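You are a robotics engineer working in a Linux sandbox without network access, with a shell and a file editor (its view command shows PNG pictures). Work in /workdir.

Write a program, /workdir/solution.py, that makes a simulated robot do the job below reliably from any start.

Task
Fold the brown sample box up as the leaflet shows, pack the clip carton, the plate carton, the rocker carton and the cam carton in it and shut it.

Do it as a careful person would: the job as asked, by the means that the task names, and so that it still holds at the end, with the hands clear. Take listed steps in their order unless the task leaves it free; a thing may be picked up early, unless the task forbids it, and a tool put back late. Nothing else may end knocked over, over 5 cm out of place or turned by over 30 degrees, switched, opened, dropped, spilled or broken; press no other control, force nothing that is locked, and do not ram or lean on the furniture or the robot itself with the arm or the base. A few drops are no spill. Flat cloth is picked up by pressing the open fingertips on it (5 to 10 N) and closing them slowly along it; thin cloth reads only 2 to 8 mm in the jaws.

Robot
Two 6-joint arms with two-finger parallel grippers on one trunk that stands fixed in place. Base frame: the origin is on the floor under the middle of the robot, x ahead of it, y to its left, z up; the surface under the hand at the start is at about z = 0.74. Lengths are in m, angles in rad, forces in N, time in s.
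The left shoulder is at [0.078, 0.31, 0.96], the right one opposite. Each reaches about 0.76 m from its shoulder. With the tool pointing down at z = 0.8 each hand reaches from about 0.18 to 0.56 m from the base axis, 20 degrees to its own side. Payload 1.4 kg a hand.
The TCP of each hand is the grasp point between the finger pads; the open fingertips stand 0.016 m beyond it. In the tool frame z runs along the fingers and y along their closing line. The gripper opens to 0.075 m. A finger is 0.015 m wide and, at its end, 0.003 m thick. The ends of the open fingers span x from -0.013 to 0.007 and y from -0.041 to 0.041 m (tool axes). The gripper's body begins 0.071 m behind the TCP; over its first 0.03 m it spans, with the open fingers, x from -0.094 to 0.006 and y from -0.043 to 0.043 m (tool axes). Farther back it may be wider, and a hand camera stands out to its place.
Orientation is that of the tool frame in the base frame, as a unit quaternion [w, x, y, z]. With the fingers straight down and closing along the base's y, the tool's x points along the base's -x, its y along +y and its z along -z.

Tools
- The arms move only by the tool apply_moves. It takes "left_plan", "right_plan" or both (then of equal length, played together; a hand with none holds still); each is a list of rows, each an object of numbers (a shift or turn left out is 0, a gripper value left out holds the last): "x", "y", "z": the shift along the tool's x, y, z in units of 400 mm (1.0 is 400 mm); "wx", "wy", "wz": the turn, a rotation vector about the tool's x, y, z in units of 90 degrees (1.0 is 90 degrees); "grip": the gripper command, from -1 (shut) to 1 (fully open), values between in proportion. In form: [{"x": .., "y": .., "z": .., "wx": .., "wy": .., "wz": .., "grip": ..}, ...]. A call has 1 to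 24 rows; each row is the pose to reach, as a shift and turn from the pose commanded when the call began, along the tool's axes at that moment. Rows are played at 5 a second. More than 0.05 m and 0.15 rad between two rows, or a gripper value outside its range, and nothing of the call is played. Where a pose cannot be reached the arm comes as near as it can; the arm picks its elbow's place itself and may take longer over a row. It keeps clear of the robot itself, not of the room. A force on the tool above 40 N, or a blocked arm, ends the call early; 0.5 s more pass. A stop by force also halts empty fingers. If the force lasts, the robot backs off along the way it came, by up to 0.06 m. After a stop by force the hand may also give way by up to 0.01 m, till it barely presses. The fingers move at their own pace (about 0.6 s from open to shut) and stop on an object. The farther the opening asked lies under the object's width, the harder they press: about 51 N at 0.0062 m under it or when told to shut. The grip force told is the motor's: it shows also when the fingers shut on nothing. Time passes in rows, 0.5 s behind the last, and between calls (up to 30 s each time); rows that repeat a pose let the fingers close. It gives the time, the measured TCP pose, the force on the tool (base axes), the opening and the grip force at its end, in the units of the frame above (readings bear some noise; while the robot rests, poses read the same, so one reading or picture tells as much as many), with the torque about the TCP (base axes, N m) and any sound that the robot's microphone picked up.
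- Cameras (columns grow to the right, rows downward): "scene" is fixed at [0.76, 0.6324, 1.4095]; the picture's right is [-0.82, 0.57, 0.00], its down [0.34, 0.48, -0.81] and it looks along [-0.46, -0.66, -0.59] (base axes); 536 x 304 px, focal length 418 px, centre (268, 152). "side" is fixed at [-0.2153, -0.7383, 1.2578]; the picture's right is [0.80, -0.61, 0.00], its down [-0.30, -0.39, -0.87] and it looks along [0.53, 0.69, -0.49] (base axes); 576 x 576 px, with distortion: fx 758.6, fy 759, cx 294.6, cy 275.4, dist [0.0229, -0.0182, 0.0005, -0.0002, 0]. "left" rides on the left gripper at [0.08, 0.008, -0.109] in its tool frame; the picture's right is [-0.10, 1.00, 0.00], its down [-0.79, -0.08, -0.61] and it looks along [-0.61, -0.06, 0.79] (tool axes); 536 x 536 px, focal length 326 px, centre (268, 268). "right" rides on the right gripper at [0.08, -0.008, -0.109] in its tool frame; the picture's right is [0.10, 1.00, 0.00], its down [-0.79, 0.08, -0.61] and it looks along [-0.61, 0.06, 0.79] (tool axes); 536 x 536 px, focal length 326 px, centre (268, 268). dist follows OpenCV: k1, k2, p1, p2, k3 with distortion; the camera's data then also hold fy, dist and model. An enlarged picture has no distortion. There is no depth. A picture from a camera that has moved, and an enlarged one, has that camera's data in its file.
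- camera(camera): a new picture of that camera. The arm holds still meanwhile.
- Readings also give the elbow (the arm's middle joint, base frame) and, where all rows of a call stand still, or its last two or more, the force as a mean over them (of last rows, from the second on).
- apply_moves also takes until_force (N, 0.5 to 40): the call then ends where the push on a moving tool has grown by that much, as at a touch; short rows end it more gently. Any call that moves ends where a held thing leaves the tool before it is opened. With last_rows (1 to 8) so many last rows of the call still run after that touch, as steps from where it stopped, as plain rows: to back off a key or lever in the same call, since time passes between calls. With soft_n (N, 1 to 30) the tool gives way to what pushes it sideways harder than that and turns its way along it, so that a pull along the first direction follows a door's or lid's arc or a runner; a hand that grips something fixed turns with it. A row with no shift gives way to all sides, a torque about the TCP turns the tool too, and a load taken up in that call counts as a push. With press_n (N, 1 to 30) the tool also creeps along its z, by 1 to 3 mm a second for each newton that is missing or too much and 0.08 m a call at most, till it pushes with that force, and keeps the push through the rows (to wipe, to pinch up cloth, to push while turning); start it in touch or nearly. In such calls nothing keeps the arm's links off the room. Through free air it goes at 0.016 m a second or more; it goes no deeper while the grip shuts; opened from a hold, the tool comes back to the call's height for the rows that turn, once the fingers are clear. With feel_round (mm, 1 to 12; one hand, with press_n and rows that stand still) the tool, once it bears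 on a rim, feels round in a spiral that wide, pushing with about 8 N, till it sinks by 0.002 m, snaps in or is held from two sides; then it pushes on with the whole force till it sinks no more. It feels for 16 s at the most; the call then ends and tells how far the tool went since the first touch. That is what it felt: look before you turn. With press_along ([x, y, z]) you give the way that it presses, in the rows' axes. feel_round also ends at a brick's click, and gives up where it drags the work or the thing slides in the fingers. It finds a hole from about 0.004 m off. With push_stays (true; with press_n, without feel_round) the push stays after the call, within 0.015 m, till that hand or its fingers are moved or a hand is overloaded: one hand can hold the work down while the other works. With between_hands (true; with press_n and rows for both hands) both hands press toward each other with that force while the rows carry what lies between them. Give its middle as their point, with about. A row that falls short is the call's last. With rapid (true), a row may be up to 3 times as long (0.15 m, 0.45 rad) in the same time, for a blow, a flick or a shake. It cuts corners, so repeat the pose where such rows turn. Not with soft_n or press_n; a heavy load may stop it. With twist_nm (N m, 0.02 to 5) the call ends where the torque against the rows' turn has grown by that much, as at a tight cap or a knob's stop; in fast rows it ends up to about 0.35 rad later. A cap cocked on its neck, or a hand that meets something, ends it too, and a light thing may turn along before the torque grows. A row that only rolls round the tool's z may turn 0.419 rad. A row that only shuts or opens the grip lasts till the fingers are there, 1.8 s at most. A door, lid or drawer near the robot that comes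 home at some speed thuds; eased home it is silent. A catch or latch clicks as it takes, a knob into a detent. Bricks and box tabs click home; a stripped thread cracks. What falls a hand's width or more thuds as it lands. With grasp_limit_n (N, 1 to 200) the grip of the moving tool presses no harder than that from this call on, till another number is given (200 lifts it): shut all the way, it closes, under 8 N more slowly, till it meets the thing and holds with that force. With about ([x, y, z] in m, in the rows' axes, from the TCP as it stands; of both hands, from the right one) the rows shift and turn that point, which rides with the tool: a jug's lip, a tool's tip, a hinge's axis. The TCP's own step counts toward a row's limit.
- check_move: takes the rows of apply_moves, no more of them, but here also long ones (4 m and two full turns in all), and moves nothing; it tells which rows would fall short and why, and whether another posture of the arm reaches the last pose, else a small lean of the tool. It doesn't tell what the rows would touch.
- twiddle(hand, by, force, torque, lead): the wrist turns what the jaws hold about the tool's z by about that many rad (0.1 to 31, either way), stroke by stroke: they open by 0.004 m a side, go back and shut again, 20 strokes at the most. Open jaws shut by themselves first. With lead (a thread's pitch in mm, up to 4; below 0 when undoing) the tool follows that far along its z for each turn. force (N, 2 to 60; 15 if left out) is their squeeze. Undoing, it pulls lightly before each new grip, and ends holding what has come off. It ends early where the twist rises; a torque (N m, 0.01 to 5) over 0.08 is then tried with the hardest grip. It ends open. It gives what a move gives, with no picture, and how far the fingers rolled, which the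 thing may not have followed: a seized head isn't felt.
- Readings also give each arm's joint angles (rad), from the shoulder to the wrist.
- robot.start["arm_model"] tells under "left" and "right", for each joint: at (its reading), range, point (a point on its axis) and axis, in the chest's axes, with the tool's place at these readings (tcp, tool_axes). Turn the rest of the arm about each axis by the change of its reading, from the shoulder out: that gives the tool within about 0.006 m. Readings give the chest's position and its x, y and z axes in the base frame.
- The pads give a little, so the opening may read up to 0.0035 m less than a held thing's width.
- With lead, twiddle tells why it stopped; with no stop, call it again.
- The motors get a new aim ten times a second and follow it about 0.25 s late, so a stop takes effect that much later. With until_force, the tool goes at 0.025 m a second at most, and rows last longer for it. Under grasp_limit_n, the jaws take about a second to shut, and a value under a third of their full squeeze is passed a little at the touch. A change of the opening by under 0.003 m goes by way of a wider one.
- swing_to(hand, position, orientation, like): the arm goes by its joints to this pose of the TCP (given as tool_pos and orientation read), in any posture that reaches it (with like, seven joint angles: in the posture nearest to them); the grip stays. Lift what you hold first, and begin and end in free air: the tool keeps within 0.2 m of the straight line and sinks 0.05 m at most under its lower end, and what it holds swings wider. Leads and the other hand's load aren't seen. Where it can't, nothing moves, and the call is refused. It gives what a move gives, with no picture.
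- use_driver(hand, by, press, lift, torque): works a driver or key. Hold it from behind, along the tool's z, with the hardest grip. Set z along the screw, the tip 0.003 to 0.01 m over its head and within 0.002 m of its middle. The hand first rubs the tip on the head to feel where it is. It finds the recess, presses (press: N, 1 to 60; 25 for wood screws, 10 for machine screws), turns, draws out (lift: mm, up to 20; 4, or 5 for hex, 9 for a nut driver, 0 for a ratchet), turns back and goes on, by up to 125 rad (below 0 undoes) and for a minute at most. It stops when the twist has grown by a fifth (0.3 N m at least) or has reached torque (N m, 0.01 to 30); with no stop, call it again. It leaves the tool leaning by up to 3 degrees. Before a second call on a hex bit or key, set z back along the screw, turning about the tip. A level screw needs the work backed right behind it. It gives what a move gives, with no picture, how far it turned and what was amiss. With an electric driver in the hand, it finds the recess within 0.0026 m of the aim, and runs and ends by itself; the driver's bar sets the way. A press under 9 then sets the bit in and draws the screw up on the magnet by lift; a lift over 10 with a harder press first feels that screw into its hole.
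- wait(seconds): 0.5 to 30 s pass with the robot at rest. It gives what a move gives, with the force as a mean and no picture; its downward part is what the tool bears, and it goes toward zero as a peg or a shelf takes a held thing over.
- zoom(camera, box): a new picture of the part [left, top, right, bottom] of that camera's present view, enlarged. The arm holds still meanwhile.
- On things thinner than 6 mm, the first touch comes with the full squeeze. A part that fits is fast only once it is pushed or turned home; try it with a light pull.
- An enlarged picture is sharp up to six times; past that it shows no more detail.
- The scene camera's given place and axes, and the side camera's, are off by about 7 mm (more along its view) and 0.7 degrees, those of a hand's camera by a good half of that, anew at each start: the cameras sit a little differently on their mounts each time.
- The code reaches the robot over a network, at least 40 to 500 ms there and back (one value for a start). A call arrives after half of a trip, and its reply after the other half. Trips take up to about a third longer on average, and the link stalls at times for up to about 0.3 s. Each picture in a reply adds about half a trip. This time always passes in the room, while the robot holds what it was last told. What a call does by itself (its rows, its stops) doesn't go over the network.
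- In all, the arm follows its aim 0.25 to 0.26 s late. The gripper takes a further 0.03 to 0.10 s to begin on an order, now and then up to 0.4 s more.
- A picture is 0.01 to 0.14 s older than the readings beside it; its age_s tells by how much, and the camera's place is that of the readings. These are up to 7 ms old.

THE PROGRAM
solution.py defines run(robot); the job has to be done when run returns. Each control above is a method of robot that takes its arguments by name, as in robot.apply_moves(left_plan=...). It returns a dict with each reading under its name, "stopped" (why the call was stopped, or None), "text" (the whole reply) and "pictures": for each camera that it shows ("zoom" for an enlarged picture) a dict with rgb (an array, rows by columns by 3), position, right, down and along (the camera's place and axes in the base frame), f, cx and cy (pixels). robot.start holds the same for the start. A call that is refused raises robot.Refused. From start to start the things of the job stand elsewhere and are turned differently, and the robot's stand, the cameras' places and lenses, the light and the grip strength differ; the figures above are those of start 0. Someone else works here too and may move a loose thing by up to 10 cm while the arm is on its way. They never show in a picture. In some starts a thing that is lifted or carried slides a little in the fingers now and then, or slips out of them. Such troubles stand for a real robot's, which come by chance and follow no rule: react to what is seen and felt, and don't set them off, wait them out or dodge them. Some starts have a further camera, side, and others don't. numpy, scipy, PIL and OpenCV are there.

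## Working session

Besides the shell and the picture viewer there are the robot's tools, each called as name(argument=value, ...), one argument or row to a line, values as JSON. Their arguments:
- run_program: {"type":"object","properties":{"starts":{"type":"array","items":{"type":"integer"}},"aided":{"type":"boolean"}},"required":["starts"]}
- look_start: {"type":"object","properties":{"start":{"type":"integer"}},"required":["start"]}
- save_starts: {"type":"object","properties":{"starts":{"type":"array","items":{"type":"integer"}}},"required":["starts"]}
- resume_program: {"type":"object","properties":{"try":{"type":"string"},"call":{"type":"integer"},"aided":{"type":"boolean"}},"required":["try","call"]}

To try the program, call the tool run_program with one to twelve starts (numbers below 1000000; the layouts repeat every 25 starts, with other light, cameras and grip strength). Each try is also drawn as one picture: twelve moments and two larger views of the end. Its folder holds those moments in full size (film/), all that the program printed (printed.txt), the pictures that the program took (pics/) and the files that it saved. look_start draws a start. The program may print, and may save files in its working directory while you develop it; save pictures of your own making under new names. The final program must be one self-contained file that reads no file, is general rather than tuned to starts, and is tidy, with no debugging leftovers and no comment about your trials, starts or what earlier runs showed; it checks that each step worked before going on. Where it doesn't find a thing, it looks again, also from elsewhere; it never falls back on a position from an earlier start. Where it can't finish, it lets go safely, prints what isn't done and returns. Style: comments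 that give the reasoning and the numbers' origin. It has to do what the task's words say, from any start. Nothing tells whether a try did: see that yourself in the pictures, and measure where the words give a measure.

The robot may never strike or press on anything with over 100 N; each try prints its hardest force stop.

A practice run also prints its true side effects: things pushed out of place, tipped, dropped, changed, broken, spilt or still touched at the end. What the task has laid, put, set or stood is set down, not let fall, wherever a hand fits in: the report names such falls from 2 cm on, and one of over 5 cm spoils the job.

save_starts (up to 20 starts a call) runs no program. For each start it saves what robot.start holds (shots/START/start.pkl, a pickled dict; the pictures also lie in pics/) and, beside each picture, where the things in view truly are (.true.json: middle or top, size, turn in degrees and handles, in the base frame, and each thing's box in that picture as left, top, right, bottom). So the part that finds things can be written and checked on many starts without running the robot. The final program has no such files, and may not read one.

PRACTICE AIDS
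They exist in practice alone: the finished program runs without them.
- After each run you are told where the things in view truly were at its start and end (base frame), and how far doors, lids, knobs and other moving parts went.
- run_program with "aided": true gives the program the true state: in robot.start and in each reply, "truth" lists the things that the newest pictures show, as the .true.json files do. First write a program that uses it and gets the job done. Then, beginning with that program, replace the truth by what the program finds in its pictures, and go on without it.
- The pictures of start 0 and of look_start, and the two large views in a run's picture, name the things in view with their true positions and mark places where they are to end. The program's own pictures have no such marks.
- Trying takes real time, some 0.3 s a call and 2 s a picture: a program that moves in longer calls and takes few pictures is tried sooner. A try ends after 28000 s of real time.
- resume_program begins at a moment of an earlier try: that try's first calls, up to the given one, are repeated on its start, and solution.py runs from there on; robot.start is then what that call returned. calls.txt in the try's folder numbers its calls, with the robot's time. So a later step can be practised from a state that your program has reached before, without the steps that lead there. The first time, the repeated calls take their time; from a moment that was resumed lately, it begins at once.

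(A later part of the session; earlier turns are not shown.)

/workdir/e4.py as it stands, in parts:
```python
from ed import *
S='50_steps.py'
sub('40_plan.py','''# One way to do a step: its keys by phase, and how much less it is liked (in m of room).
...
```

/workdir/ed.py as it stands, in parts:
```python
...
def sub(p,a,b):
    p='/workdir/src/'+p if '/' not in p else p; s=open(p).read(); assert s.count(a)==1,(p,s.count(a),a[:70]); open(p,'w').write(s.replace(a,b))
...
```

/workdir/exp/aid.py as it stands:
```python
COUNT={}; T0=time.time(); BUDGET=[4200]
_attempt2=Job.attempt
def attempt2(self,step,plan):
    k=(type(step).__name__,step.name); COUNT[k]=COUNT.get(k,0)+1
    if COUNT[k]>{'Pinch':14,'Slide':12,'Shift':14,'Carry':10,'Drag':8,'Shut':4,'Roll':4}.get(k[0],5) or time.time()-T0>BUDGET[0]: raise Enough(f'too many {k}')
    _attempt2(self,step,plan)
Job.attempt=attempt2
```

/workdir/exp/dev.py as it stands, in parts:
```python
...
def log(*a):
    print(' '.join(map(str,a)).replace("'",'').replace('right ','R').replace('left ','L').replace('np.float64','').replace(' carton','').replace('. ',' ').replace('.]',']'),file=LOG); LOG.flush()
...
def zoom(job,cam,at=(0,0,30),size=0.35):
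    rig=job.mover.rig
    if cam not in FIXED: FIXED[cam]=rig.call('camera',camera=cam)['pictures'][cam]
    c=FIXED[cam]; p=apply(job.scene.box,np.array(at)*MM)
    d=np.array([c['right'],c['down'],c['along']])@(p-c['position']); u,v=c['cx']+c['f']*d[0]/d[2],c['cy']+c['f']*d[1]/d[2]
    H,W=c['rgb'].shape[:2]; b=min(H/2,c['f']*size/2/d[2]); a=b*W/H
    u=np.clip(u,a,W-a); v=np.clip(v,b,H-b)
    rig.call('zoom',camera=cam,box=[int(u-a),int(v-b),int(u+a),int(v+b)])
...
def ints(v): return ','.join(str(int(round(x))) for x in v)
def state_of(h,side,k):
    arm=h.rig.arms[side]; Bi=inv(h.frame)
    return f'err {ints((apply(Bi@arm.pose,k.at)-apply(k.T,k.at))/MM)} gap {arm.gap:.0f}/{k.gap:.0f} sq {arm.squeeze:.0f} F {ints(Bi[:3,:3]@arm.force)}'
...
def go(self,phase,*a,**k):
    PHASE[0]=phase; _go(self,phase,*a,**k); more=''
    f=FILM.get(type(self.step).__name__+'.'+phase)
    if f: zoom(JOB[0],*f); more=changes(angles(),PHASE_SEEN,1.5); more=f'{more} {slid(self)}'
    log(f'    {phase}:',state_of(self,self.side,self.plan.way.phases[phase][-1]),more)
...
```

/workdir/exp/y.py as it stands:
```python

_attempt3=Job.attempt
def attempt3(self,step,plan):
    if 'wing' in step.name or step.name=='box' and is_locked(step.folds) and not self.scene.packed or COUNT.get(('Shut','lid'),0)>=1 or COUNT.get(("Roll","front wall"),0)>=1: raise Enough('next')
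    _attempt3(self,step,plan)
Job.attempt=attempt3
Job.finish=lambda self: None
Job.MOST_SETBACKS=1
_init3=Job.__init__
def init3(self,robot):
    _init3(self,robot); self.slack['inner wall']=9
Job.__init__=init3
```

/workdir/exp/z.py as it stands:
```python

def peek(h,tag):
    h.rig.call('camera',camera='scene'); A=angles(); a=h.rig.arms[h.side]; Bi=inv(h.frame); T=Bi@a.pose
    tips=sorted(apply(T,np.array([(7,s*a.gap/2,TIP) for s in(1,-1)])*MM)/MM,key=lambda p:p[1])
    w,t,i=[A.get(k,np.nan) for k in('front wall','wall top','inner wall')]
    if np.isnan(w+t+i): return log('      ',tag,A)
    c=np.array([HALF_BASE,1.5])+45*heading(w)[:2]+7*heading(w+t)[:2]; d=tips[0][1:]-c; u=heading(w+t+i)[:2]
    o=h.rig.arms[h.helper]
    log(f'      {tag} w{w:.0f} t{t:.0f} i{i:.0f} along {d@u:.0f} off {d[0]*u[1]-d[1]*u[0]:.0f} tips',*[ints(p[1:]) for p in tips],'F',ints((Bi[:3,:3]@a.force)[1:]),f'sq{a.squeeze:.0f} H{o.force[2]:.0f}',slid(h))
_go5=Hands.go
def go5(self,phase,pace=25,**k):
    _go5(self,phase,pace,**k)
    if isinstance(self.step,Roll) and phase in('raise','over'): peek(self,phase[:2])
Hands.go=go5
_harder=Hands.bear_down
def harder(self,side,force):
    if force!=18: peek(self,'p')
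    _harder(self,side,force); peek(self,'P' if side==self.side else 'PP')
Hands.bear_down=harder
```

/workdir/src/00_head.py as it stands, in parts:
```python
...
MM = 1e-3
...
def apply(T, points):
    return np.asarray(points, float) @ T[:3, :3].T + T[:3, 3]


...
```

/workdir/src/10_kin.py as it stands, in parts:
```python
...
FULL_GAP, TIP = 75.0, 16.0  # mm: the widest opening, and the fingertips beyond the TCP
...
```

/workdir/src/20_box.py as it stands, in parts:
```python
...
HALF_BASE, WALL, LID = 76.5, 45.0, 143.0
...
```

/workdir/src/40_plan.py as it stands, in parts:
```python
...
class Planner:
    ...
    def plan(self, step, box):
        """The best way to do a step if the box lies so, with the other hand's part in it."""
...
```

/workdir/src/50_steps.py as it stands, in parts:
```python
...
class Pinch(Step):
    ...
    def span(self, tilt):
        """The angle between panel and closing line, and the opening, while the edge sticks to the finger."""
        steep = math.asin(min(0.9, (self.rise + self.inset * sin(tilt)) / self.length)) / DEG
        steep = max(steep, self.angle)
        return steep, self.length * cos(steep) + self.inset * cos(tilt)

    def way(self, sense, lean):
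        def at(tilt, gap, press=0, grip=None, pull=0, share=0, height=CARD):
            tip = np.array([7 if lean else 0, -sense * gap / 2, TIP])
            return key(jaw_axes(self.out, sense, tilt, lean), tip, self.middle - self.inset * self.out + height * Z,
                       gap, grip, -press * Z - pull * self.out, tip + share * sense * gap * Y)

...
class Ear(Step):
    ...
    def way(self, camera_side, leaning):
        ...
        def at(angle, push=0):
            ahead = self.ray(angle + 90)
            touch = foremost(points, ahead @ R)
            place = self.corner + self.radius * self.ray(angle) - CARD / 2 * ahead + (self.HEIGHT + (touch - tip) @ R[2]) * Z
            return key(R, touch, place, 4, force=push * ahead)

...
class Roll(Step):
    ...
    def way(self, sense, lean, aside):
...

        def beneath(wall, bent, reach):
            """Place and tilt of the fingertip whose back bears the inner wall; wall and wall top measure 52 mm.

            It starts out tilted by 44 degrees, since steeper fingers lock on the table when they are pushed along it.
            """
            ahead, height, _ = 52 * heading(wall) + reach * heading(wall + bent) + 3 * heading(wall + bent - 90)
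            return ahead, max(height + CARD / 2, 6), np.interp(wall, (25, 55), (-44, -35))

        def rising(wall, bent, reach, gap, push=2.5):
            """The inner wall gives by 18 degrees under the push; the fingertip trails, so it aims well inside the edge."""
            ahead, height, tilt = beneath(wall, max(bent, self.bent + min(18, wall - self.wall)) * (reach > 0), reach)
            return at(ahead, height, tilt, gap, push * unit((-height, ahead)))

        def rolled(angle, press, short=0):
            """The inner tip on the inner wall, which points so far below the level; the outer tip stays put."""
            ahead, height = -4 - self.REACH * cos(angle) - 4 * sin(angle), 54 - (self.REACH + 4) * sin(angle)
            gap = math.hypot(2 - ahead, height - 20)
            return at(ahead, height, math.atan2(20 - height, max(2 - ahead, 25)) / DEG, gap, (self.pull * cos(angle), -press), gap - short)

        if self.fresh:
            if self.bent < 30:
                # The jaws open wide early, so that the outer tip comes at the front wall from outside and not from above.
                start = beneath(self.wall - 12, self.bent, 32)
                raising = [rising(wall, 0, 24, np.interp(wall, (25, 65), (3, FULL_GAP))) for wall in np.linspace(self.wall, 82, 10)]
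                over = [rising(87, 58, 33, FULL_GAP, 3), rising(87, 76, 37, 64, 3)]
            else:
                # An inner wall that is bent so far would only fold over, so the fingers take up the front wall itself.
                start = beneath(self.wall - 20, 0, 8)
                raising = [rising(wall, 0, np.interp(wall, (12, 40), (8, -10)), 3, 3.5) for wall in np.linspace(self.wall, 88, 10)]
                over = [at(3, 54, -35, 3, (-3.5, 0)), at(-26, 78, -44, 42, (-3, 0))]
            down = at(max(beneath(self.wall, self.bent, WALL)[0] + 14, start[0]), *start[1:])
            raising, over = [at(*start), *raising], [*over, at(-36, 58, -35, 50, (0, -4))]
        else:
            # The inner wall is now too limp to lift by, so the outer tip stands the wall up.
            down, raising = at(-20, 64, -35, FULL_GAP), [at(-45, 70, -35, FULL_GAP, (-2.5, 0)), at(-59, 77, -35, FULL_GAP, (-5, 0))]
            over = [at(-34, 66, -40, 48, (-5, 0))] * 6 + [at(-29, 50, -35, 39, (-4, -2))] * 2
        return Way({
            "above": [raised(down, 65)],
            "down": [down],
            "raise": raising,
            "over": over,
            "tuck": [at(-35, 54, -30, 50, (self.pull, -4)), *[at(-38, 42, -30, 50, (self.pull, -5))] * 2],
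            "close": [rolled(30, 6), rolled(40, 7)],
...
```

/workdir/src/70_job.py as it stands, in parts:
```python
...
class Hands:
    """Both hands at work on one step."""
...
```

```bash
cd /workdir && for d in runs/081_*; do echo $d; grep -h -E "Roll|^ +(ra|ov) w|    close:|SETBACK (raise|over|tuck)" $d/log.txt | cut -c1-130 | head -9; done
```

```text
runs/081_start437
#468 Roll front wall l11 cam -163 lean 44>133 x-49 | cam -179 lean 18>-60 x-3 cam -129 lean 27>-55 x66 
      ra w72 t37 i9 along 26 off 2 tips 77,75 136,32 F 3,1 sq0 H18 
      ov w94 t53 i13 along 21 off 1 tips 48,58 89,30 F 3,6 sq1 H18 
    close: err -1,5,22 gap 37/37 sq 1 F -7,5,25 {inner wall: 17, wall top: 62} 
    close: err 0,5,21 gap 38/37 sq 2 F -8,4,24 {inner wall: 17, Lfront ear: 118, Rfront ear: 118} 
    close: err 0,4,16 gap 37/37 sq 2 F -8,0,20 {wall top: 78, Lfront ear: 120, Lside: 90, Rside: 89} 
#512 Roll front wall l12 cam -167 lean 37>142 x-49 | cam -179 lean 18>-60 x-3 cam -129 lean 27>-55 x66 
      ra w80 t60 i7 along 27 off 1 tips 58,66 125,31 F 2,1 sq0 H18 
      ov w91 t66 i12 along 28 off 1 tips 42,55 89,34 F 0,4 sq1 H16 
runs/081_start438
#483 Roll front wall l12 cam -163 lean 44>133 x-49 | cam -137 lean 32>-60 x6 cam 90 lean 18>-33 x66 
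  SETBACK raise stopped in row 4 (Lhand): the force on the tool passed its limit at 40 N (the readings
#505 Roll front wall l12 cam -167 lean 37>142 x-49 | cam -137 lean 32>-60 x6 cam 90 lean 18>-33 x66 
      ra w15 t45 i6 along 36 off -70 tips 73,81 139,48 F 3,0 sq0 H16 
      ov w11 t56 i5 along 1 off -47 tips 79,32 127,17 F 3,3 sq1 H16 
  SETBACK over the fingers did not get to their place (over)
#552 Roll front wall l13 cam -163 lean 44>133 x-49 | cam -137 lean 32>-60 x6 cam 90 lean 18>-33 x66 
      ra w15 t50 i5 along 30 off -69 tips 69,71 129,28 F 6,2 sq1 H17 
      ov w12 t44 i5 along -14 off -47 tips 77,27 121,4 F 2,2 sq0 H17 
runs/081_start439
#434 Roll front wall l11 cam -163 lean 44>133 x-49 | cam -140 lean 32>-90 x3 cam -129 lean 27>-55 x66 
      ra w65 t46 i12 along 35 off 3 tips 76,80 137,36 F 2,0 sq0 H18 
      ov w92 t49 i16 along 29 off -1 tips 43,62 85,32 F 1,6 sq2 H18 
    close: err 1,7,-3 gap 38/37 sq 1 F 0,-1,6 {Rside: 89, front wall: 87, Lside: 89, Rfront ear: 89, wall top: 90, inner wall: 41,
runs/081_start440
#633 Roll front wall l12 cam -163 lean 44>133 x-49 | cam -179 lean 18>-60 x-3 cam -129 lean 27>-55 x66 
      ra w80 t17 i22 along 25 off 3 tips 74,76 135,32 F 2,2 sq0 H16 
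      ov w94 t34 i32 along 21 off -1 tips 48,58 91,29 F 3,5 sq0 H16 
    close: err 2,5,21 gap 37/37 sq 1 F -8,4,19 {Lside: 82, Rside: 81, wall top: 47, inner wall: 40} 
    close: err 2,5,16 gap 36/37 sq 1 F -4,1,16 {Lside: 84, Rside: 85, inner wall: 52} 
    close: err 0,12,-8 gap 38/37 sq 1 F 0,-2,2 {Lside: 87, Rfront ear: 89, Lfront ear: 89, front wall: 87, Rside: 87, wall top: 66
runs/081_start441
#459 Roll front wall l12 cam -163 lean 44>133 x-49 | cam -179 lean 18>-60 x-3 cam -129 lean 27>-55 x66 
      ra w63 t48 i13 along 35 off 2 tips 77,78 137,34 F 2,1 sq0 H18 
      ov w93 t49 i15 along 28 off -1 tips 43,61 85,31 F 1,4 sq2 H17 
    close: err 2,0,16 gap 38/37 sq 1 F -6,3,18 {Rfront ear: 106, Rside: 84, Lside: 84, inner wall: 51, wall top: 47} 
    close: err -1,7,-7 gap 41/37 sq 1 F 1,-1,2 {Rfront ear: 89, Rside: 86, Lside: 86, inner wall: 78, wall top: 63, Lfront ear: 89
runs/081_start442
#477 Roll front wall l12 cam -163 lean 44>133 x-49 | cam -179 lean 18>-60 x-3 cam -129 lean 27>-55 x66 
      ra w67 t43 i12 along 35 off 2 tips 75,80 133,37 F 2,1 sq0 H16 
      ov w93 t46 i14 along 26 off 1 tips 46,64 87,35 F 0,5 sq1 H15 
    close: err 2,0,19 gap 37/37 sq 1 F -6,3,14 {Lside: 83, Rside: 83, wall top: 47, inner wall: 44} 
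    close: err 2,9,-5 gap 38/37 sq 1 F 0,0,4 {Lside: 89, front wall: 87, Lfront ear: 89, Rside: 89, wall top: 87, Rfront ear: 89, 
runs/081_start443
#595 Roll front wall l9 cam -163 lean 44>133 x-21 | cam -137 lean 32>-60 x6 cam -129 lean 27>-55 x66 
      ra w68 t38 i12 along 31 off 1 tips 77,78 136,35 F 2,0 sq0 H19 
      ov w92 t43 i19 along 26 off -1 tips 46,62 89,32 F 0,7 sq1 H18 
    close: err 4,2,4 gap 37/37 sq 0 F 2,0,8 {wall top: 37, Lfront ear: 93, inner wall: 87, Lside: 83, Rfront ear: 93, Rside: 83} 
runs/081_start444
#510 Roll front wall l12 cam -167 lean 37>142 x-49 | cam -179 lean 18>-60 x-3 cam -90 lean 18>-33 x66 
      ra w66 t50 i12 along 30 off 2 tips 75,74 140,42 F 3,2 sq0 H17 
      ov w93 t52 i13 along 25 off -1 tips 45,58 90,37 F 3,4 sq1 H17 
    close: err -2,1,14 gap 37/37 sq 2 F -2,0,13 {Rside: 87, Lside: 87, wall top: 72, inner wall: 22} 
    close: err -2,8,-6 gap 37/37 sq 1 F 1,0,4 {Lside: 90, front wall: 90, Rfront ear: 92, wall top: 96, inner wall: 38} box -1,3,0
runs/081_start445
#541 Roll front wall l7 cam -163 lean 44>133 x-49 | cam -179 lean 18>-60 x-3 cam -129 lean 27>-55 x66 
      ra w71 t35 i12 along 31 off 0 tips 75,78 133,35 F 2,1 sq0 H17 
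      ov w92 t38 i25 along 24 off -2 tips 48,60 88,31 F 2,5 sq0 H18 
    close: err 1,1,2 gap 36/37 sq 1 F 1,0,7 {Rfront ear: 93, Lfront ear: 93, inner wall: 89, wall top: 34} 
#584 Roll front wall l12 cam -163 lean 44>133 x-49 | cam -179 lean 18>-60 x-3 cam -129 lean 27>-55 x66 
      ra w90 t30 i63 along 57 off 25 tips 14,73 74,29 F 4,-2 sq0 H17 
      ov w89 t31 i63 along 30 off -1 tips 44,50 75,27 F 2,2 sq1 H18 box -3,0,0
runs/081_start447
#579 Roll front wall l11 cam -163 lean 44>133 x-49 | cam -179 lean 18>-60 x-3 cam -129 lean 27>-55 x66 
      ra w72 t34 i13 along 29 off 1 tips 75,77 134,34 F 2,0 sq0 H16 
      ov w94 t48 i17 along 23 off -1 tips 47,58 88,29 F 3,5 sq0 H16 
    close: err 1,4,18 gap 39/37 sq 1 F -6,4,20 {wall top: 56, Lside: 84, inner wall: 35, Rside: 84} 
    close: err 2,5,15 gap 42/37 sq 2 F -7,4,18 {front wall: 91, wall top: 55, inner wall: 44, Rside: 86} 
    close: err 0,10,-6 gap 39/37 sq 1 F 0,-1,4 {wall top: 89, Lside: 89, Lfront ear: 90, inner wall: 53, Rside: 89, Rfront ear: 89
runs/081_start448
#436 Roll front wall l9 cam -163 lean 44>133 x-21 | cam -137 lean 32>-60 x6 cam 110 lean 16>-17 x66 
      ra w68 t39 i10 along 36 off -1 tips 74,81 134,37 F 4,0 sq0 H16 box -1,-3,0
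      ov w92 t42 i17 along 31 off -4 tips 42,63 84,33 F 2,6 sq1 H15 box -1,-3,0
    close: err 1,5,-3 gap 38/37 sq 1 F -2,1,5 {Rside: 85, Rfront ear: 92, inner wall: 83, Lside: 85, Lfront ear: 92} box -1,-3,0
runs/081_start449
#365 Roll front wall l12 cam -163 lean 44>133 x-49 | cam -137 lean 32>-60 x6 cam 90 lean 18>-33 x66 
      ra w72 t25 i20 along 34 off 1 tips 74,82 133,39 F 2,1 sq0 H18 
      ov w93 t35 i28 along 28 off -1 tips 44,62 84,34 F 3,4 sq1 H17 
    close: err 3,2,19 gap 39/37 sq 0 F -5,6,14 {wall top: 33, inner wall: 57} 
    close: err 5,1,17 gap 37/37 sq 1 F 0,0,11 {wall top: 34, Rfront ear: 103, Lfront ear: 103, inner wall: 64} 
    close: err 0,14,-12 gap 37/37 sq 1 F -2,1,4 {front wall: 89, inner wall: 115} 
```

```bash
cd /workdir && cat > e_tmp.py <<'EOF'
from ed import *
sub('50_steps.py',"""                start = beneath(self.wall - 12, self.bent, 32)
""","""                start, dive = beneath(self.wall - 12, self.bent, 32), 0
""")
sub('50_steps.py',"""                start = beneath(self.wall - 20, 0, 8)
""","""                start, dive = beneath(self.wall - 20, 0, 8), 12
""")
sub('50_steps.py',"""start[0]), *start[1:])""","""start[0]), start[1] + dive, start[2])""")
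EOF
python3 e_tmp.py && python3 res.py 081_start438:483 081_start438:552 && ./mk.sh src/*.py exp/dev.py exp/aid.py exp/state.py exp/x.py exp/z.py exp/y.py && echo ok
```

```text
081_start438:483 988.6
081_start438:552 1129.2
ok
```

resume_program(
  try="081_start438",
  call=552,
  aided=true,
)

```text
start 438: the program ran to its end; ended at 1181 s after 28 calls; force stops 0; side effects: none; picture: runs/090_start438/film.png
truly, at the start (base frame, m): brown sample box middle [0.391, -0.2, 0.741], turned -177.0 degrees; clip carton middle [0.417, 0.218, 0.75], turned -76.0 degrees; brown sample box inside top [0.391, -0.201, 0.743], turned -177.0 degrees; plate carton middle [0.458, 0.067, 0.75], turned 16.0 degrees; rocker carton middle [0.572, 0.124, 0.75], turned -51.0 degrees; cam carton middle [0.33, 0.174, 0.75], turned -157.0 degrees; brown sample box right front ear middle [0.286, -0.104, 0.741], turned to -0.0 degrees (shut 90.0, open 0.0); brown sample box right side middle [0.292, -0.205, 0.741], turned to 0.0 degrees (shut 90.0, open 0.0); brown sample box front wall middle [0.385, -0.101, 0.741], turned to -0.0 degrees (shut 90.0, open 0.0); brown sample box wall top middle [0.384, -0.075, 0.741], turned to 0.0 degrees (shut 90.0, open 0.0); brown sample box inner wall middle [0.382, -0.049, 0.741], turned to 0.0 degrees (shut 90.0, open 0.0); brown sample box right back ear middle [0.298, -0.304, 0.741], turned to 0.0 degrees (shut 90.0, open 0.0); cap nut middle [0.365, 0.35, 0.748], turned -90.0 degrees; brown sample box left front ear middle [0.484, -0.092, 0.741], turned to -0.0 degrees (shut 90.0, open 0.0); brown sample box back wall middle [0.397, -0.299, 0.741], turned to -0.0 degrees (shut 90.0, open 0.0); brown sample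 box left side middle [0.49, -0.194, 0.741], turned to 0.0 degrees (shut 90.0, open 0.0)
truly, at the end (base frame, m): brown sample box middle [0.405, -0.195, 0.741], turned -176.0 degrees; clip carton middle [0.417, 0.218, 0.75], turned -76.0 degrees; brown sample box inside top [0.406, -0.197, 0.743], turned -176.0 degrees; plate carton middle [0.493, 0.175, 0.75], turned 1.0 degrees; rocker carton middle [0.572, 0.124, 0.75], turned -51.0 degrees; cam carton middle [0.33, 0.174, 0.75], turned -157.0 degrees; brown sample box right back ear middle [0.354, -0.27, 0.768], turned to 94.2 degrees (shut 90.0, open 0.0); brown sample box right side middle [0.325, -0.201, 0.764], turned to 79.1 degrees (shut 90.0, open 0.0); brown sample box right front ear middle [0.348, -0.127, 0.769], turned to 93.0 degrees (shut 90.0, open 0.0); brown sample box inner wall middle [0.399, -0.091, 0.804], turned to 4.3 degrees (shut 90.0, open 0.0); brown sample box back wall middle [0.412, -0.294, 0.742], turned to 0.0 degrees (shut 90.0, open 0.0); brown sample box left back ear middle [0.466, -0.263, 0.768], turned to 93.7 degrees (shut 90.0, open 0.0); brown sample box wall top middle [0.399, -0.089, 0.778], turned to 42.2 degrees (shut 90.0, open 0.0); brown sample box front wall middle [0.4, -0.104, 0.758], turned to 47.9 degrees (shut 90.0, open 0.0); brown sample box right lid wing middle [0.329, -0.397, 0.742], turned to 0.3 degrees (shut 90.0, open 0.0); brown sample box left side middle [0.486, -0.19, 0.764], turned to 78.8 degrees (shut 90.0, open 0.0)
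truly, parts that move: brown sample box right front ear turns from 90 (shut) to 0 (open) degrees: -0 at the start, -0 to 102.6 on the way, 93 at the end; brown sample box right side turns from 90 (shut) to 0 (open) degrees: 0 at the start, 0 to 80 on the way, 79.1 at the end; brown sample box front wall turns from 90 (shut) to 0 (open) degrees: -0 at the start, -0 to 86.8 on the way, 47.9 at the end; brown sample box wall top turns from 90 (shut) to 0 (open) degrees: 0 at the start, 0 to 77 on the way, 42.2 at the end; brown sample box inner wall turns from 90 (shut) to 0 (open) degrees: 0 at the start, 0 to 4.6 on the way, 4.3 at the end; brown sample box right back ear turns from 90 (shut) to 0 (open) degrees: 0 at the start, 0 to 94.2 on the way, 94.2 at the end; brown sample box left front ear turns from 90 (shut) to 0 (open) degrees: -0 at the start, -0 to 103.3 on the way, 93.1 at the end; brown sample box back wall turns from 90 (shut) to 0 (open) degrees: -0 at the start, -0 to 0.1 on the way, 0 at the end
Setback at the front wall: the fingers did not get to their place (over)
```

```bash
cd /workdir && cut -c1-200 runs/090_start438/log.txt | head -40; echo; cut -c1-200 runs/086_start438/log.txt | head -60; ls runs/090_start438/pics
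```

```text
box 404,-183,1 {clip: 425,223,99, plate: 496,173,2, rocker: 577,121,-50, cam: 332,173,22}
#555 Roll front wall l13 cam -160 lean 51>127 x-49 | cam -137 lean 32>-60 x6 cam 90 lean 18>-33 x66 
    down: err 0,-2,2 gap 4/3 sq 0 F -2,0,3 
    raise: err 3,36,-15 gap 4/3 sq 0 F -2,13,6 
      ra w23 t77 i5 along 2 off 0 tips 116,28 120,27 F 13,6 sq0 H18 box 1,-3,1
    over: err 6,-8,25 gap 50/50 sq 0 F -3,3,8 
      ov w85 t72 i4 along 51 off 18 tips 32,83 71,53 F 3,8 sq0 H18 box 1,-6,2
  SETBACK over the fingers did not get to their place (over)
    look 2: [0.0, 0.0] [0.4 0.6 0.1] [(51, (0.8)), (6, (5.3)), (42, (4.7))]
  => 406,-198,3 {front wall: 51, wall top: 6, inner wall: 42} TRUE {wall top: 42, inner wall: 4}
GAVE UP next
end 1180s real 65s calls 580

box 404,-183,1 {clip: 425,223,99, plate: 496,173,2, rocker: 577,121,-50, cam: 332,173,22}
#555 Roll front wall l13 cam -160 lean 51>127 x-49 | cam -137 lean 32>-60 x6 cam 90 lean 18>-33 x66 
    down: err -2,-1,1 gap 4/3 sq 0 F -1,1,3 
  NOTE stopped in row 8 (Lhand): the force on the tool passed its limit at 40 N (the readings are from after the stop); the commanded pose is now the measured one
  SETBACK raise stopped in row 8 (Lhand): the force on the tool passed its limit at 40 N (the readings
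    look 2: [0.0, 0.0] [0.4 0.5 0.1] [(10, (0.7)), (40, (4.6)), (5, (4.9))]
  => 401,-203,4 {front wall: 10, wall top: 40} 
#577 Shift box r43 cam 90 lean 10>-0 x84 | to 400,-180,0
    down: err 2,1,3 gap 32/32 sq 0 F 4,1,0 
    grip: err 0,0,-1 gap 2/3 sq 24 F 1,1,0 
    leave: err -2,0,-4 gap 32/32 sq 0 F -1,0,0 
    look 2: [0.0, 0.0] [0.4 0.5 0.1] []
  => 399,-182,1 {} 
#595 Roll front wall l10 cam -160 lean 51>127 x-49 | cam -137 lean 32>-60 x6 cam 90 lean 18>-33 x66 
    down: err -1,1,2 gap 3/3 sq 0 F -1,0,2 
    raise: err 2,8,-2 gap 2/3 sq 0 F -1,4,0 
      ra w77 t41 i5 along -12 off -1 tips 89,41 91,40 F 4,0 sq0 H16 
    over: err -1,0,2 gap 50/50 sq 2 F -1,3,4 
      ov w83 t71 i11 along 35 off 2 tips 42,60 83,31 F 3,4 sq2 H17 box -1,-4,1
    tuck: err 1,2,2 gap 50/50 sq 2 F 1,-1,6 {Rside: 91, Rfront ear: 105, Lside: 91, Lfront ear: 106, front wall: 84, wall top: 90, inner wall: 14} box -1,-4,1
    close: err 0,1,13 gap 42/37 sq 6 F -2,2,12 {wall top: 87, inner wall: 21} box -1,-4,1
    push: err 1,-4,13 gap 32/27 sq 21 F 0,-1,11 
    shut: err 0,-1,13 gap 11/12 sq 57 F -4,8,11 {Rfront ear: 90, Lfront ear: 90, front wall: 91, wall top: 64, inner wall: 115} box -1,-4,1
    push: err -6,12,-14 gap 23/27 sq 1 F 2,-2,3 
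    shut: err -6,-1,-2 gap 12/12 sq 53 F -5,9,8 {Rside: 88, back wall: 3, Lside: 88, wall top: 68, inner wall: 112} box -1,-4,1
    held: err -4,-3,-13 gap 9/10 sq 21 F 0,-2,1 
    held: err -4,-3,-13 gap 9/10 sq 13 F 0,-1,0 
  NOTE heard: click, click
    eased: err -1,1,-3 gap 15/15 sq 0 F 1,-2,0 
    open: err 0,1,-3 gap 75/75 sq 0 F 1,-2,-1 
    leave: err -1,-2,-3 gap 75/75 sq 0 F 2,-4,-1 
    look 2: [0.0, 0.0] [0.4 0.5 0.1] [(90, (0.6)), (90, (0.0)), (90, (0.0))]
  => 395,-190,1 {front wall: 90, wall top: 90, inner wall: 90, Lside: 91, Lfront ear: 90, Rside: 88, Rfront ear: 90} 
GAVE UP next
end 1309s real 142s calls 639
612_right.json
612_right.png
613_right.json
613_right.png
614_left.json
614_left.png
619_right.json
619_right.png
625_scene.json
625_scene.png
627_scene.json
627_scene.png
637_left.json
637_left.png
640_right.json
640_right.png
```

```bash
cd /workdir && cat > e_tmp.py <<'EOF'
from ed import *
span('50_steps.py',"""            if self.bent < 30:
""","""        else:
            # The inner wall is now too limp""","""            # A well bent inner wall is met lower down, so that friction draws it up; pushed down, it would only fold over.
            reach = np.interp(self.bent, (22, 45), (32, 12))
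            start = beneath(self.wall - 12, self.bent, reach)
            down = at(max(beneath(self.wall, self.bent, WALL)[0] + 14, start[0]), *start[1:])
            # The jaws open wide early, so that the outer tip comes at the front wall from outside and not from above.
            raising = [at(*start)] + [rising(wall, 0, reach, np.interp(wall, (25, 65), (3, FULL_GAP)))
                                      for wall, reach in np.linspace((self.wall, min(reach, 24)), (82, 24), 10)]
            over = [rising(87, 58, 33, FULL_GAP, 3), rising(87, 76, 37, 64, 3), at(-36, 58, -35, 50, (0, -4))]
""")
sub('50_steps.py'," * (reach > 0), reach)",", reach)")
EOF
python3 e_tmp.py && ./mk.sh src/*.py exp/dev.py exp/aid.py exp/state.py exp/x.py exp/z.py exp/y.py && echo ok
```

```text
ok
```

resume_program(
  try="081_start438",
  call=552,
  aided=true,
)

```text
start 438: the program ran to its end; ended at 1179 s after 28 calls; force stops 0; side effects: none; picture: runs/091_start438/film.png
truly, at the start (base frame, m): brown sample box middle [0.391, -0.2, 0.741], turned -177.0 degrees; clip carton middle [0.417, 0.218, 0.75], turned -76.0 degrees; brown sample box inside top [0.391, -0.201, 0.743], turned -177.0 degrees; plate carton middle [0.458, 0.067, 0.75], turned 16.0 degrees; rocker carton middle [0.572, 0.124, 0.75], turned -51.0 degrees; cam carton middle [0.33, 0.174, 0.75], turned -157.0 degrees; brown sample box right front ear middle [0.286, -0.104, 0.741], turned to -0.0 degrees (shut 90.0, open 0.0); brown sample box right side middle [0.292, -0.205, 0.741], turned to 0.0 degrees (shut 90.0, open 0.0); brown sample box front wall middle [0.385, -0.101, 0.741], turned to -0.0 degrees (shut 90.0, open 0.0); brown sample box wall top middle [0.384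, -0.075, 0.741], turned to 0.0 degrees (shut 90.0, open 0.0); brown sample box inner wall middle [0.382, -0.049, 0.741], turned to 0.0 degrees (shut 90.0, open 0.0); brown sample box right back ear middle [0.298, -0.304, 0.741], turned to 0.0 degrees (shut 90.0, open 0.0); cap nut middle [0.365, 0.35, 0.748], turned -90.0 degrees; brown sample box left front ear middle [0.484, -0.092, 0.741], turned to -0.0 degrees (shut 90.0, open 0.0); brown sample box back wall middle [0.397, -0.299, 0.741], turned to -0.0 degrees (shut 90.0, open 0.0); brown sample box left side middle [0.49, -0.194, 0.741], turned to 0.0 degrees (shut 90.0, open 0.0)
truly, at the end (base frame, m): brown sample box middle [0.405, -0.182, 0.741], turned -178.0 degrees; clip carton middle [0.417, 0.218, 0.75], turned -76.0 degrees; brown sample box inside top [0.405, -0.184, 0.743], turned -178.0 degrees; plate carton middle [0.493, 0.175, 0.75], turned 1.0 degrees; rocker carton middle [0.572, 0.124, 0.75], turned -51.0 degrees; cam carton middle [0.33, 0.174, 0.75], turned -157.0 degrees; brown sample box right back ear middle [0.351, -0.255, 0.769], turned to 94.2 degrees (shut 90.0, open 0.0); brown sample box right side middle [0.324, -0.185, 0.764], turned to 78.3 degrees (shut 90.0, open 0.0); brown sample box back wall middle [0.408, -0.281, 0.742], turned to 0.0 degrees (shut 90.0, open 0.0); brown sample box right front ear middle [0.348, -0.103, 0.769], turned to 74.7 degrees (shut 90.0, open 0.0); brown sample box left back ear middle [0.463, -0.252, 0.768], turned to 93.7 degrees (shut 90.0, open 0.0); brown sample box right lid wing middle [0.322, -0.381, 0.742], turned to 0.3 degrees (shut 90.0, open 0.0); brown sample box left side middle [0.486, -0.179, 0.764], turned to 78.7 degrees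 (shut 90.0, open 0.0); brown sample box lid middle [0.411, -0.375, 0.742], turned to -0.0 degrees (shut 90.0, open 0.0); brown sample box left front ear middle [0.455, -0.109, 0.769], turned to 93.0 degrees (shut 90.0, open 0.0); brown sample box front wall middle [0.402, -0.084, 0.747], turned to 13.8 degrees (shut 90.0, open 0.0)
truly, parts that move: brown sample box right front ear turns from 90 (shut) to 0 (open) degrees: -0 at the start, -0 to 93.1 on the way, 74.7 at the end; brown sample box right side turns from 90 (shut) to 0 (open) degrees: 0 at the start, 0 to 79.6 on the way, 78.3 at the end; brown sample box front wall turns from 90 (shut) to 0 (open) degrees: -0 at the start, -0 to 18.8 on the way, 13.8 at the end; brown sample box wall top turns from 90 (shut) to 0 (open) degrees: 0 at the start, 0 to 52.3 on the way, 41 at the end; brown sample box inner wall turns from 90 (shut) to 0 (open) degrees: 0 at the start, 0 to 5.3 on the way, 4.7 at the end; brown sample box right back ear turns from 90 (shut) to 0 (open) degrees: 0 at the start, 0 to 94.2 on the way, 94.2 at the end; brown sample box left front ear turns from 90 (shut) to 0 (open) degrees: -0 at the start, -0 to 93.1 on the way, 93 at the end; brown sample box back wall turns from 90 (shut) to 0 (open) degrees: -0 at the start, -0 to 0.2 on the way, 0 at the end
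Setback at the front wall: the fingers did not get to their place (over)
```

```bash
cd /workdir && cut -c1-200 runs/091_start438/log.txt | head -40
```

```text
box 404,-183,1 {clip: 425,223,99, plate: 496,173,2, rocker: 577,121,-50, cam: 332,173,22}
#555 Roll front wall l13 cam -160 lean 51>127 x-49 | cam -137 lean 32>-60 x6 cam 90 lean 18>-33 x66 
    down: err -2,-2,2 gap 4/3 sq 0 F -1,2,2 
    raise: err 1,0,4 gap 75/75 sq 1 F -1,4,0 
      ra w19 t51 i5 along 36 off -67 tips 66,74 127,31 F 4,0 sq1 H17 
    over: err -2,36,-31 gap 49/50 sq 1 F -1,2,1 
      ov w16 t44 i5 along -14 off -45 tips 77,26 121,4 F 2,1 sq1 H18 
  SETBACK over the fingers did not get to their place (over)
    look 2: [0.0, 0.0] [0.4 0.5 0.1] [(14, (0.7)), (37, (4.7)), (8, (4.9))]
  => 405,-185,1 {front wall: 14, inner wall: 8, Rfront ear: 74} 
GAVE UP next
end 1178s real 34s calls 580
```

```bash
cd /workdir && cat > exp/v.py <<'EOF'

_go7=Hands.go
def go7(self,phase,pace=25,**k):
    if isinstance(self.step,Roll) and phase=='raise':
        for i,kk in enumerate(self.plan.way.phases[phase]):
            self.rig.go(self.frame,{self.side:[kk]},pace); peek(self,f'k{i}'); log('        aim',ints(apply(kk.T,kk.at)/MM),state_of(self,self.side,kk))
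            if i in(0,2,4,6): zoom(JOB[0],'scene',(0,110,30),0.2)
        return
    _go7(self,phase,pace,**k)
Hands.go=go7
EOF
./mk.sh src/*.py exp/dev.py exp/aid.py exp/state.py exp/x.py exp/z.py exp/y.py exp/v.py && echo ok
```

```text
ok
```

resume_program(
  try="081_start438",
  call=552,
  aided=true,
)

```text
start 438: the program ran to its end; ended at 1201 s after 53 calls; force stops 0; side effects: none; picture: runs/092_start438/film.png
truly, at the start (base frame, m): brown sample box middle [0.391, -0.2, 0.741], turned -177.0 degrees; clip carton middle [0.417, 0.218, 0.75], turned -76.0 degrees; brown sample box inside top [0.391, -0.201, 0.743], turned -177.0 degrees; plate carton middle [0.458, 0.067, 0.75], turned 16.0 degrees; rocker carton middle [0.572, 0.124, 0.75], turned -51.0 degrees; cam carton middle [0.33, 0.174, 0.75], turned -157.0 degrees; brown sample box right front ear middle [0.286, -0.104, 0.741], turned to -0.0 degrees (shut 90.0, open 0.0); brown sample box right side middle [0.292, -0.205, 0.741], turned to 0.0 degrees (shut 90.0, open 0.0); brown sample box front wall middle [0.385, -0.101, 0.741], turned to -0.0 degrees (shut 90.0, open 0.0); brown sample box wall top middle [0.384, -0.075, 0.741], turned to 0.0 degrees (shut 90.0, open 0.0); brown sample box inner wall middle [0.382, -0.049, 0.741], turned to 0.0 degrees (shut 90.0, open 0.0); brown sample box right back ear middle [0.298, -0.304, 0.741], turned to 0.0 degrees (shut 90.0, open 0.0); cap nut middle [0.365, 0.35, 0.748], turned -90.0 degrees; brown sample box left front ear middle [0.484, -0.092, 0.741], turned to -0.0 degrees (shut 90.0, open 0.0); brown sample box back wall middle [0.397, -0.299, 0.741], turned to -0.0 degrees (shut 90.0, open 0.0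); brown sample box left side middle [0.49, -0.194, 0.741], turned to 0.0 degrees (shut 90.0, open 0.0)
truly, at the end (base frame, m): brown sample box middle [0.405, -0.182, 0.741], turned -178.0 degrees; clip carton middle [0.417, 0.218, 0.75], turned -76.0 degrees; brown sample box inside top [0.405, -0.184, 0.743], turned -178.0 degrees; plate carton middle [0.493, 0.175, 0.75], turned 1.0 degrees; rocker carton middle [0.572, 0.124, 0.75], turned -51.0 degrees; cam carton middle [0.33, 0.174, 0.75], turned -157.0 degrees; brown sample box right back ear middle [0.35, -0.255, 0.769], turned to 94.2 degrees (shut 90.0, open 0.0); brown sample box right side middle [0.323, -0.185, 0.764], turned to 76.4 degrees (shut 90.0, open 0.0); brown sample box back wall middle [0.408, -0.281, 0.742], turned to 0.0 degrees (shut 90.0, open 0.0); brown sample box right front ear middle [0.347, -0.103, 0.77], turned to 74.7 degrees (shut 90.0, open 0.0); brown sample box left back ear middle [0.463, -0.252, 0.768], turned to 93.7 degrees (shut 90.0, open 0.0); brown sample box right lid wing middle [0.322, -0.381, 0.742], turned to 0.3 degrees (shut 90.0, open 0.0); brown sample box left side middle [0.485, -0.179, 0.764], turned to 78.7 degrees (shut 90.0, open 0.0); brown sample box lid middle [0.411, -0.375, 0.742], turned to -0.0 degrees (shut 90.0, open 0.0); brown sample box left front ear middle [0.455, -0.109, 0.769], turned to 93.0 degrees (shut 90.0, open 0.0); brown sample box front wall middle [0.401, -0.083, 0.746], turned to 12.7 degrees (shut 90.0, open 0.0)
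truly, parts that move: brown sample box right front ear turns from 90 (shut) to 0 (open) degrees: -0 at the start, -0 to 93.1 on the way, 74.7 at the end; brown sample box right side turns from 90 (shut) to 0 (open) degrees: 0 at the start, 0 to 79.2 on the way, 76.4 at the end; brown sample box front wall turns from 90 (shut) to 0 (open) degrees: -0 at the start, -0 to 38 on the way, 12.7 at the end; brown sample box wall top turns from 90 (shut) to 0 (open) degrees: 0 at the start, 0 to 75.8 on the way, 41 at the end; brown sample box inner wall turns from 90 (shut) to 0 (open) degrees: 0 at the start, 0 to 9.7 on the way, 4.7 at the end; brown sample box right back ear turns from 90 (shut) to 0 (open) degrees: 0 at the start, 0 to 94.2 on the way, 94.2 at the end; brown sample box left front ear turns from 90 (shut) to 0 (open) degrees: -0 at the start, -0 to 93.1 on the way, 93 at the end; brown sample box back wall turns from 90 (shut) to 0 (open) degrees: -0 at the start, -0 to 0.1 on the way, 0 at the end
Setback at the front wall: the fingers did not get to their place (over)
```

```bash
cd /workdir && cut -c1-200 runs/092_start438/log.txt | head -40; ls runs/092_start438/pics | grep zoom
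```

```text
box 404,-183,1 {clip: 425,223,99, plate: 496,173,2, rocker: 577,121,-50, cam: 332,173,22}
#555 Roll front wall l13 cam -160 lean 51>127 x-49 | cam -137 lean 32>-60 x6 cam 90 lean 18>-33 x66 
    down: err -2,0,2 gap 4/3 sq 0 F -1,1,2 
      k0 w8 t38 i4 along 7 off 14 tips 141,9 144,6 F 2,2 sq0 H17 
        aim -48,141,6 err 0,1,3 gap 4/3 sq 0 F 0,2,2
      k1 w15 t42 i4 along 10 off 5 tips 133,26 136,23 F 1,-2 sq0 H16 
        aim -48,140,17 err 5,-6,9 gap 4/3 sq 0 F 0,1,-2
      k2 w21 t43 i4 along 13 off 5 tips 131,34 134,31 F 0,-3 sq0 H16 
        aim -48,136,28 err 4,-4,6 gap 4/3 sq 0 F 0,0,-3
      k3 w25 t49 i4 along 15 off 6 tips 128,40 131,38 F 1,-4 sq0 H16 
        aim -48,129,38 err 2,-1,2 gap 4/3 sq 0 F 0,1,-4
      k4 w26 t66 i7 along 23 off 6 tips 119,52 131,41 F 2,0 sq0 H16 
        aim -48,123,47 err 3,-3,6 gap 16/16 sq 0 F 1,2,0
      k5 w30 t68 i8 along 26 off 7 tips 113,58 137,38 F 2,-1 sq0 H17 
        aim -48,116,54 err 3,-2,4 gap 31/31 sq 0 F 0,2,-1
      k6 w34 t72 i9 along 32 off 6 tips 104,65 140,37 F 2,-2 sq0 H16 
        aim -48,107,60 err 3,-3,5 gap 46/46 sq 0 F 0,2,-2
      k7 w38 t76 i10 along 38 off 7 tips 94,71 142,35 F 2,-1 sq0 H17 
        aim -48,98,65 err 3,-4,6 gap 60/61 sq 0 F -1,2,-1
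      k8 w16 t42 i4 along 34 off -71 tips 77,83 136,37 F 0,1 sq0 H17 
        aim -48,88,68 err 2,-11,15 gap 75/75 sq 0 F -1,0,1
      k9 w18 t44 i5 along 32 off -69 tips 72,78 132,33 F 2,2 sq0 H17 
        aim -48,77,70 err 1,-6,8 gap 75/75 sq 0 F -2,2,2
      k10 w19 t46 i5 along 28 off -69 tips 67,73 128,29 F 3,0 sq0 H16 
        aim -48,66,70 err 1,0,3 gap 75/75 sq 0 F -2,3,0
    over: err -3,35,-31 gap 50/50 sq 0 F 1,2,1 
      ov w14 t44 i4 along -14 off -47 tips 76,27 120,4 F 2,1 sq0 H17 
  SETBACK over the fingers did not get to their place (over)
    look 2: [0.0, 0.0] [0.4 0.5 0.1] [(13, (0.7)), (38, (4.7)), (7, (5.0))]
  => 405,-185,1 {front wall: 13, Rside: 76, Rfront ear: 74} 
GAVE UP next
end 1200s real 58s calls 605
627_zoom.json
627_zoom.png
632_zoom.json
632_zoom.png
637_zoom.json
637_zoom.png
642_zoom.json
642_zoom.png
```

```bash
cd /workdir && cat > e_tmp.py <<'EOF'
from ed import *
span('50_steps.py',"""            # A well bent inner wall is met""","""            over = [rising(87, 58, 33""","""            # An inner wall that is well bent already is limp, and only takes the front wall along if pushed near its crease.
            reach = np.interp(self.bent, (25, 40), (24, 5))
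            start = beneath(self.wall - 12, self.bent, reach + 8)
            down = at(max(beneath(self.wall, self.bent, WALL)[0] + 14, start[0]), *start[1:])
            # The jaws open wide early, so that the outer tip comes at the front wall from outside and not from above.
            raising = [at(*start)] + [rising(wall, 0, reach, np.interp(wall, (25, 65), (3, FULL_GAP)))
                                      for wall in np.linspace(self.wall, 82, 10)]
""")
EOF
python3 e_tmp.py && sed -i '/zoom/d' exp/v.py && ./mk.sh src/*.py exp/dev.py exp/aid.py exp/state.py exp/x.py exp/z.py exp/y.py exp/v.py && echo ok
```

```text
ok
```

resume_program(
  try="081_start438",
  call=552,
  aided=true,
)

```text
start 438: the program ran to its end; ended at 1198 s after 48 calls; force stops 0; side effects: none; picture: runs/093_start438/film.png
truly, at the start (base frame, m): brown sample box middle [0.391, -0.2, 0.741], turned -177.0 degrees; clip carton middle [0.417, 0.218, 0.75], turned -76.0 degrees; brown sample box inside top [0.391, -0.201, 0.743], turned -177.0 degrees; plate carton middle [0.458, 0.067, 0.75], turned 16.0 degrees; rocker carton middle [0.572, 0.124, 0.75], turned -51.0 degrees; cam carton middle [0.33, 0.174, 0.75], turned -157.0 degrees; brown sample box right front ear middle [0.286, -0.104, 0.741], turned to -0.0 degrees (shut 90.0, open 0.0); brown sample box right side middle [0.292, -0.205, 0.741], turned to 0.0 degrees (shut 90.0, open 0.0); brown sample box front wall middle [0.385, -0.101, 0.741], turned to -0.0 degrees (shut 90.0, open 0.0); brown sample box wall top middle [0.384, -0.075, 0.741], turned to 0.0 degrees (shut 90.0, open 0.0); brown sample box inner wall middle [0.382, -0.049, 0.741], turned to 0.0 degrees (shut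 90.0, open 0.0); brown sample box right back ear middle [0.298, -0.304, 0.741], turned to 0.0 degrees (shut 90.0, open 0.0); cap nut middle [0.365, 0.35, 0.748], turned -90.0 degrees; brown sample box left front ear middle [0.484, -0.092, 0.741], turned to -0.0 degrees (shut 90.0, open 0.0); brown sample box back wall middle [0.397, -0.299, 0.741], turned to -0.0 degrees (shut 90.0, open 0.0); brown sample box left side middle [0.49, -0.194, 0.741], turned to 0.0 degrees (shut 90.0, open 0.0)
truly, at the end (base frame, m): brown sample box middle [0.405, -0.185, 0.741], turned -178.0 degrees; clip carton middle [0.417, 0.218, 0.75], turned -76.0 degrees; brown sample box inside top [0.405, -0.186, 0.743], turned -178.0 degrees; plate carton middle [0.493, 0.175, 0.75], turned 1.0 degrees; rocker carton middle [0.572, 0.124, 0.75], turned -51.0 degrees; cam carton middle [0.33, 0.174, 0.75], turned -157.0 degrees; brown sample box right back ear middle [0.352, -0.258, 0.768], turned to 94.2 degrees (shut 90.0, open 0.0); brown sample box right side middle [0.324, -0.188, 0.764], turned to 79.1 degrees (shut 90.0, open 0.0); brown sample box right front ear middle [0.349, -0.114, 0.769], turned to 91.1 degrees (shut 90.0, open 0.0); brown sample box back wall middle [0.408, -0.284, 0.742], turned to 0.0 degrees (shut 90.0, open 0.0); brown sample box left back ear middle [0.463, -0.254, 0.768], turned to 93.7 degrees (shut 90.0, open 0.0); brown sample box inner wall middle [0.401, -0.068, 0.797], turned to 4.2 degrees (shut 90.0, open 0.0); brown sample box right lid wing middle [0.323, -0.384, 0.742], turned to 0.3 degrees (shut 90.0, open 0.0); brown sample box left side middle [0.486, -0.182, 0.764], turned to 78.7 degrees (shut 90.0, open 0.0); brown sample box front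 wall middle [0.401, -0.09, 0.755], turned to 36.7 degrees (shut 90.0, open 0.0); brown sample box wall top middle [0.401, -0.071, 0.772], turned to 41.3 degrees (shut 90.0, open 0.0)
truly, parts that move: brown sample box right front ear turns from 90 (shut) to 0 (open) degrees: -0 at the start, -0 to 93.1 on the way, 91.1 at the end; brown sample box right side turns from 90 (shut) to 0 (open) degrees: 0 at the start, 0 to 79.2 on the way, 79.1 at the end; brown sample box front wall turns from 90 (shut) to 0 (open) degrees: -0 at the start, -0 to 69.8 on the way, 36.7 at the end; brown sample box wall top turns from 90 (shut) to 0 (open) degrees: 0 at the start, 0 to 59.3 on the way, 41.3 at the end; brown sample box inner wall turns from 90 (shut) to 0 (open) degrees: 0 at the start, 0 to 6.3 on the way, 4.2 at the end; brown sample box right back ear turns from 90 (shut) to 0 (open) degrees: 0 at the start, 0 to 94.2 on the way, 94.2 at the end; brown sample box left front ear turns from 90 (shut) to 0 (open) degrees: -0 at the start, -0 to 93.1 on the way, 93 at the end; brown sample box back wall turns from 90 (shut) to 0 (open) degrees: -0 at the start, -0 to 0.1 on the way, 0 at the end
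Setback at the front wall: the fingers did not get to their place (over)
```

```bash
cd /workdir && cut -c1-170 runs/093_start438/log.txt | grep -v aim | head -40
```

```text
box 404,-183,1 {clip: 425,223,99, plate: 496,173,2, rocker: 577,121,-50, cam: 332,173,22}
#555 Roll front wall l13 cam -160 lean 51>127 x-49 | cam -137 lean 32>-60 x6 cam 90 lean 18>-33 x66 
    down: err -1,-1,2 gap 4/3 sq 0 F -1,2,3 
      k0 w8 t38 i4 along 7 off 14 tips 141,9 144,6 F 2,0 sq0 H16 
      k1 w12 t45 i5 along 3 off 5 tips 130,17 133,14 F 2,1 sq0 H17 
      k2 w20 t45 i5 along 3 off 5 tips 128,24 130,21 F 2,-2 sq0 H17 
      k3 w25 t45 i5 along 4 off 6 tips 126,29 129,27 F 0,-4 sq0 H16 
      k4 w28 t47 i5 along 5 off 6 tips 124,34 136,23 F 2,-2 sq0 H17 
      k5 w34 t53 i5 along 7 off 5 tips 120,41 143,21 F 5,-5 sq0 H17 
      k6 w43 t59 i5 along 11 off 6 tips 111,51 146,23 F 3,-1 sq0 H17 
      k7 w51 t59 i6 along 10 off 6 tips 103,55 152,20 F 2,-1 sq0 H17 
      k8 w58 t59 i6 along 13 off 6 tips 96,60 156,16 F 3,1 sq0 H17 
      k9 w64 t59 i6 along 19 off 6 tips 85,67 145,22 F 3,3 sq0 H17 
      k10 w70 t58 i6 along 22 off 6 tips 76,69 136,24 F 3,0 sq0 H16 
    over: err -10,21,-27 gap 50/50 sq 0 F 0,0,1 
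      ov w37 t41 i4 along -11 off -51 tips 62,31 105,7 F 0,1 sq0 H17 
  SETBACK over the fingers did not get to their place (over)
    look 2: [0.0, 0.0] [0.4 0.5 0.1] [(37, (0.5)), (40, (2.3)), (6, (2.2))]
  => 405,-187,2 {front wall: 37, Rfront ear: 90} 
GAVE UP next
end 1197s real 54s calls 600
```

```bash
cd /workdir && cat > e_tmp.py <<'EOF'
from ed import *
span('50_steps.py',"""            # An inner wall that is well bent already""","""            start = beneath(""","""            # An inner wall that is bent much farther than the front wall is limp, and has to be pushed near its crease.
            reach = np.interp(self.bent - self.wall, (22, 32), (22, 5))
""")
sub('50_steps.py',"rising(87, 58, 33, FULL_GAP, 3), rising(87, 76, 37, 64, 3)","rising(87, 58, reach + 5, FULL_GAP, 3), rising(87, 76, reach + 12, reach + 40, 3)")
EOF
python3 e_tmp.py && sed -i 's/("Roll","front wall"),0)>=1/("Roll","front wall"),0)>=3/' exp/y.py && ./mk.sh src/*.py exp/dev.py exp/aid.py exp/state.py exp/x.py exp/z.py exp/y.py && echo ok
```

```text
ok
```

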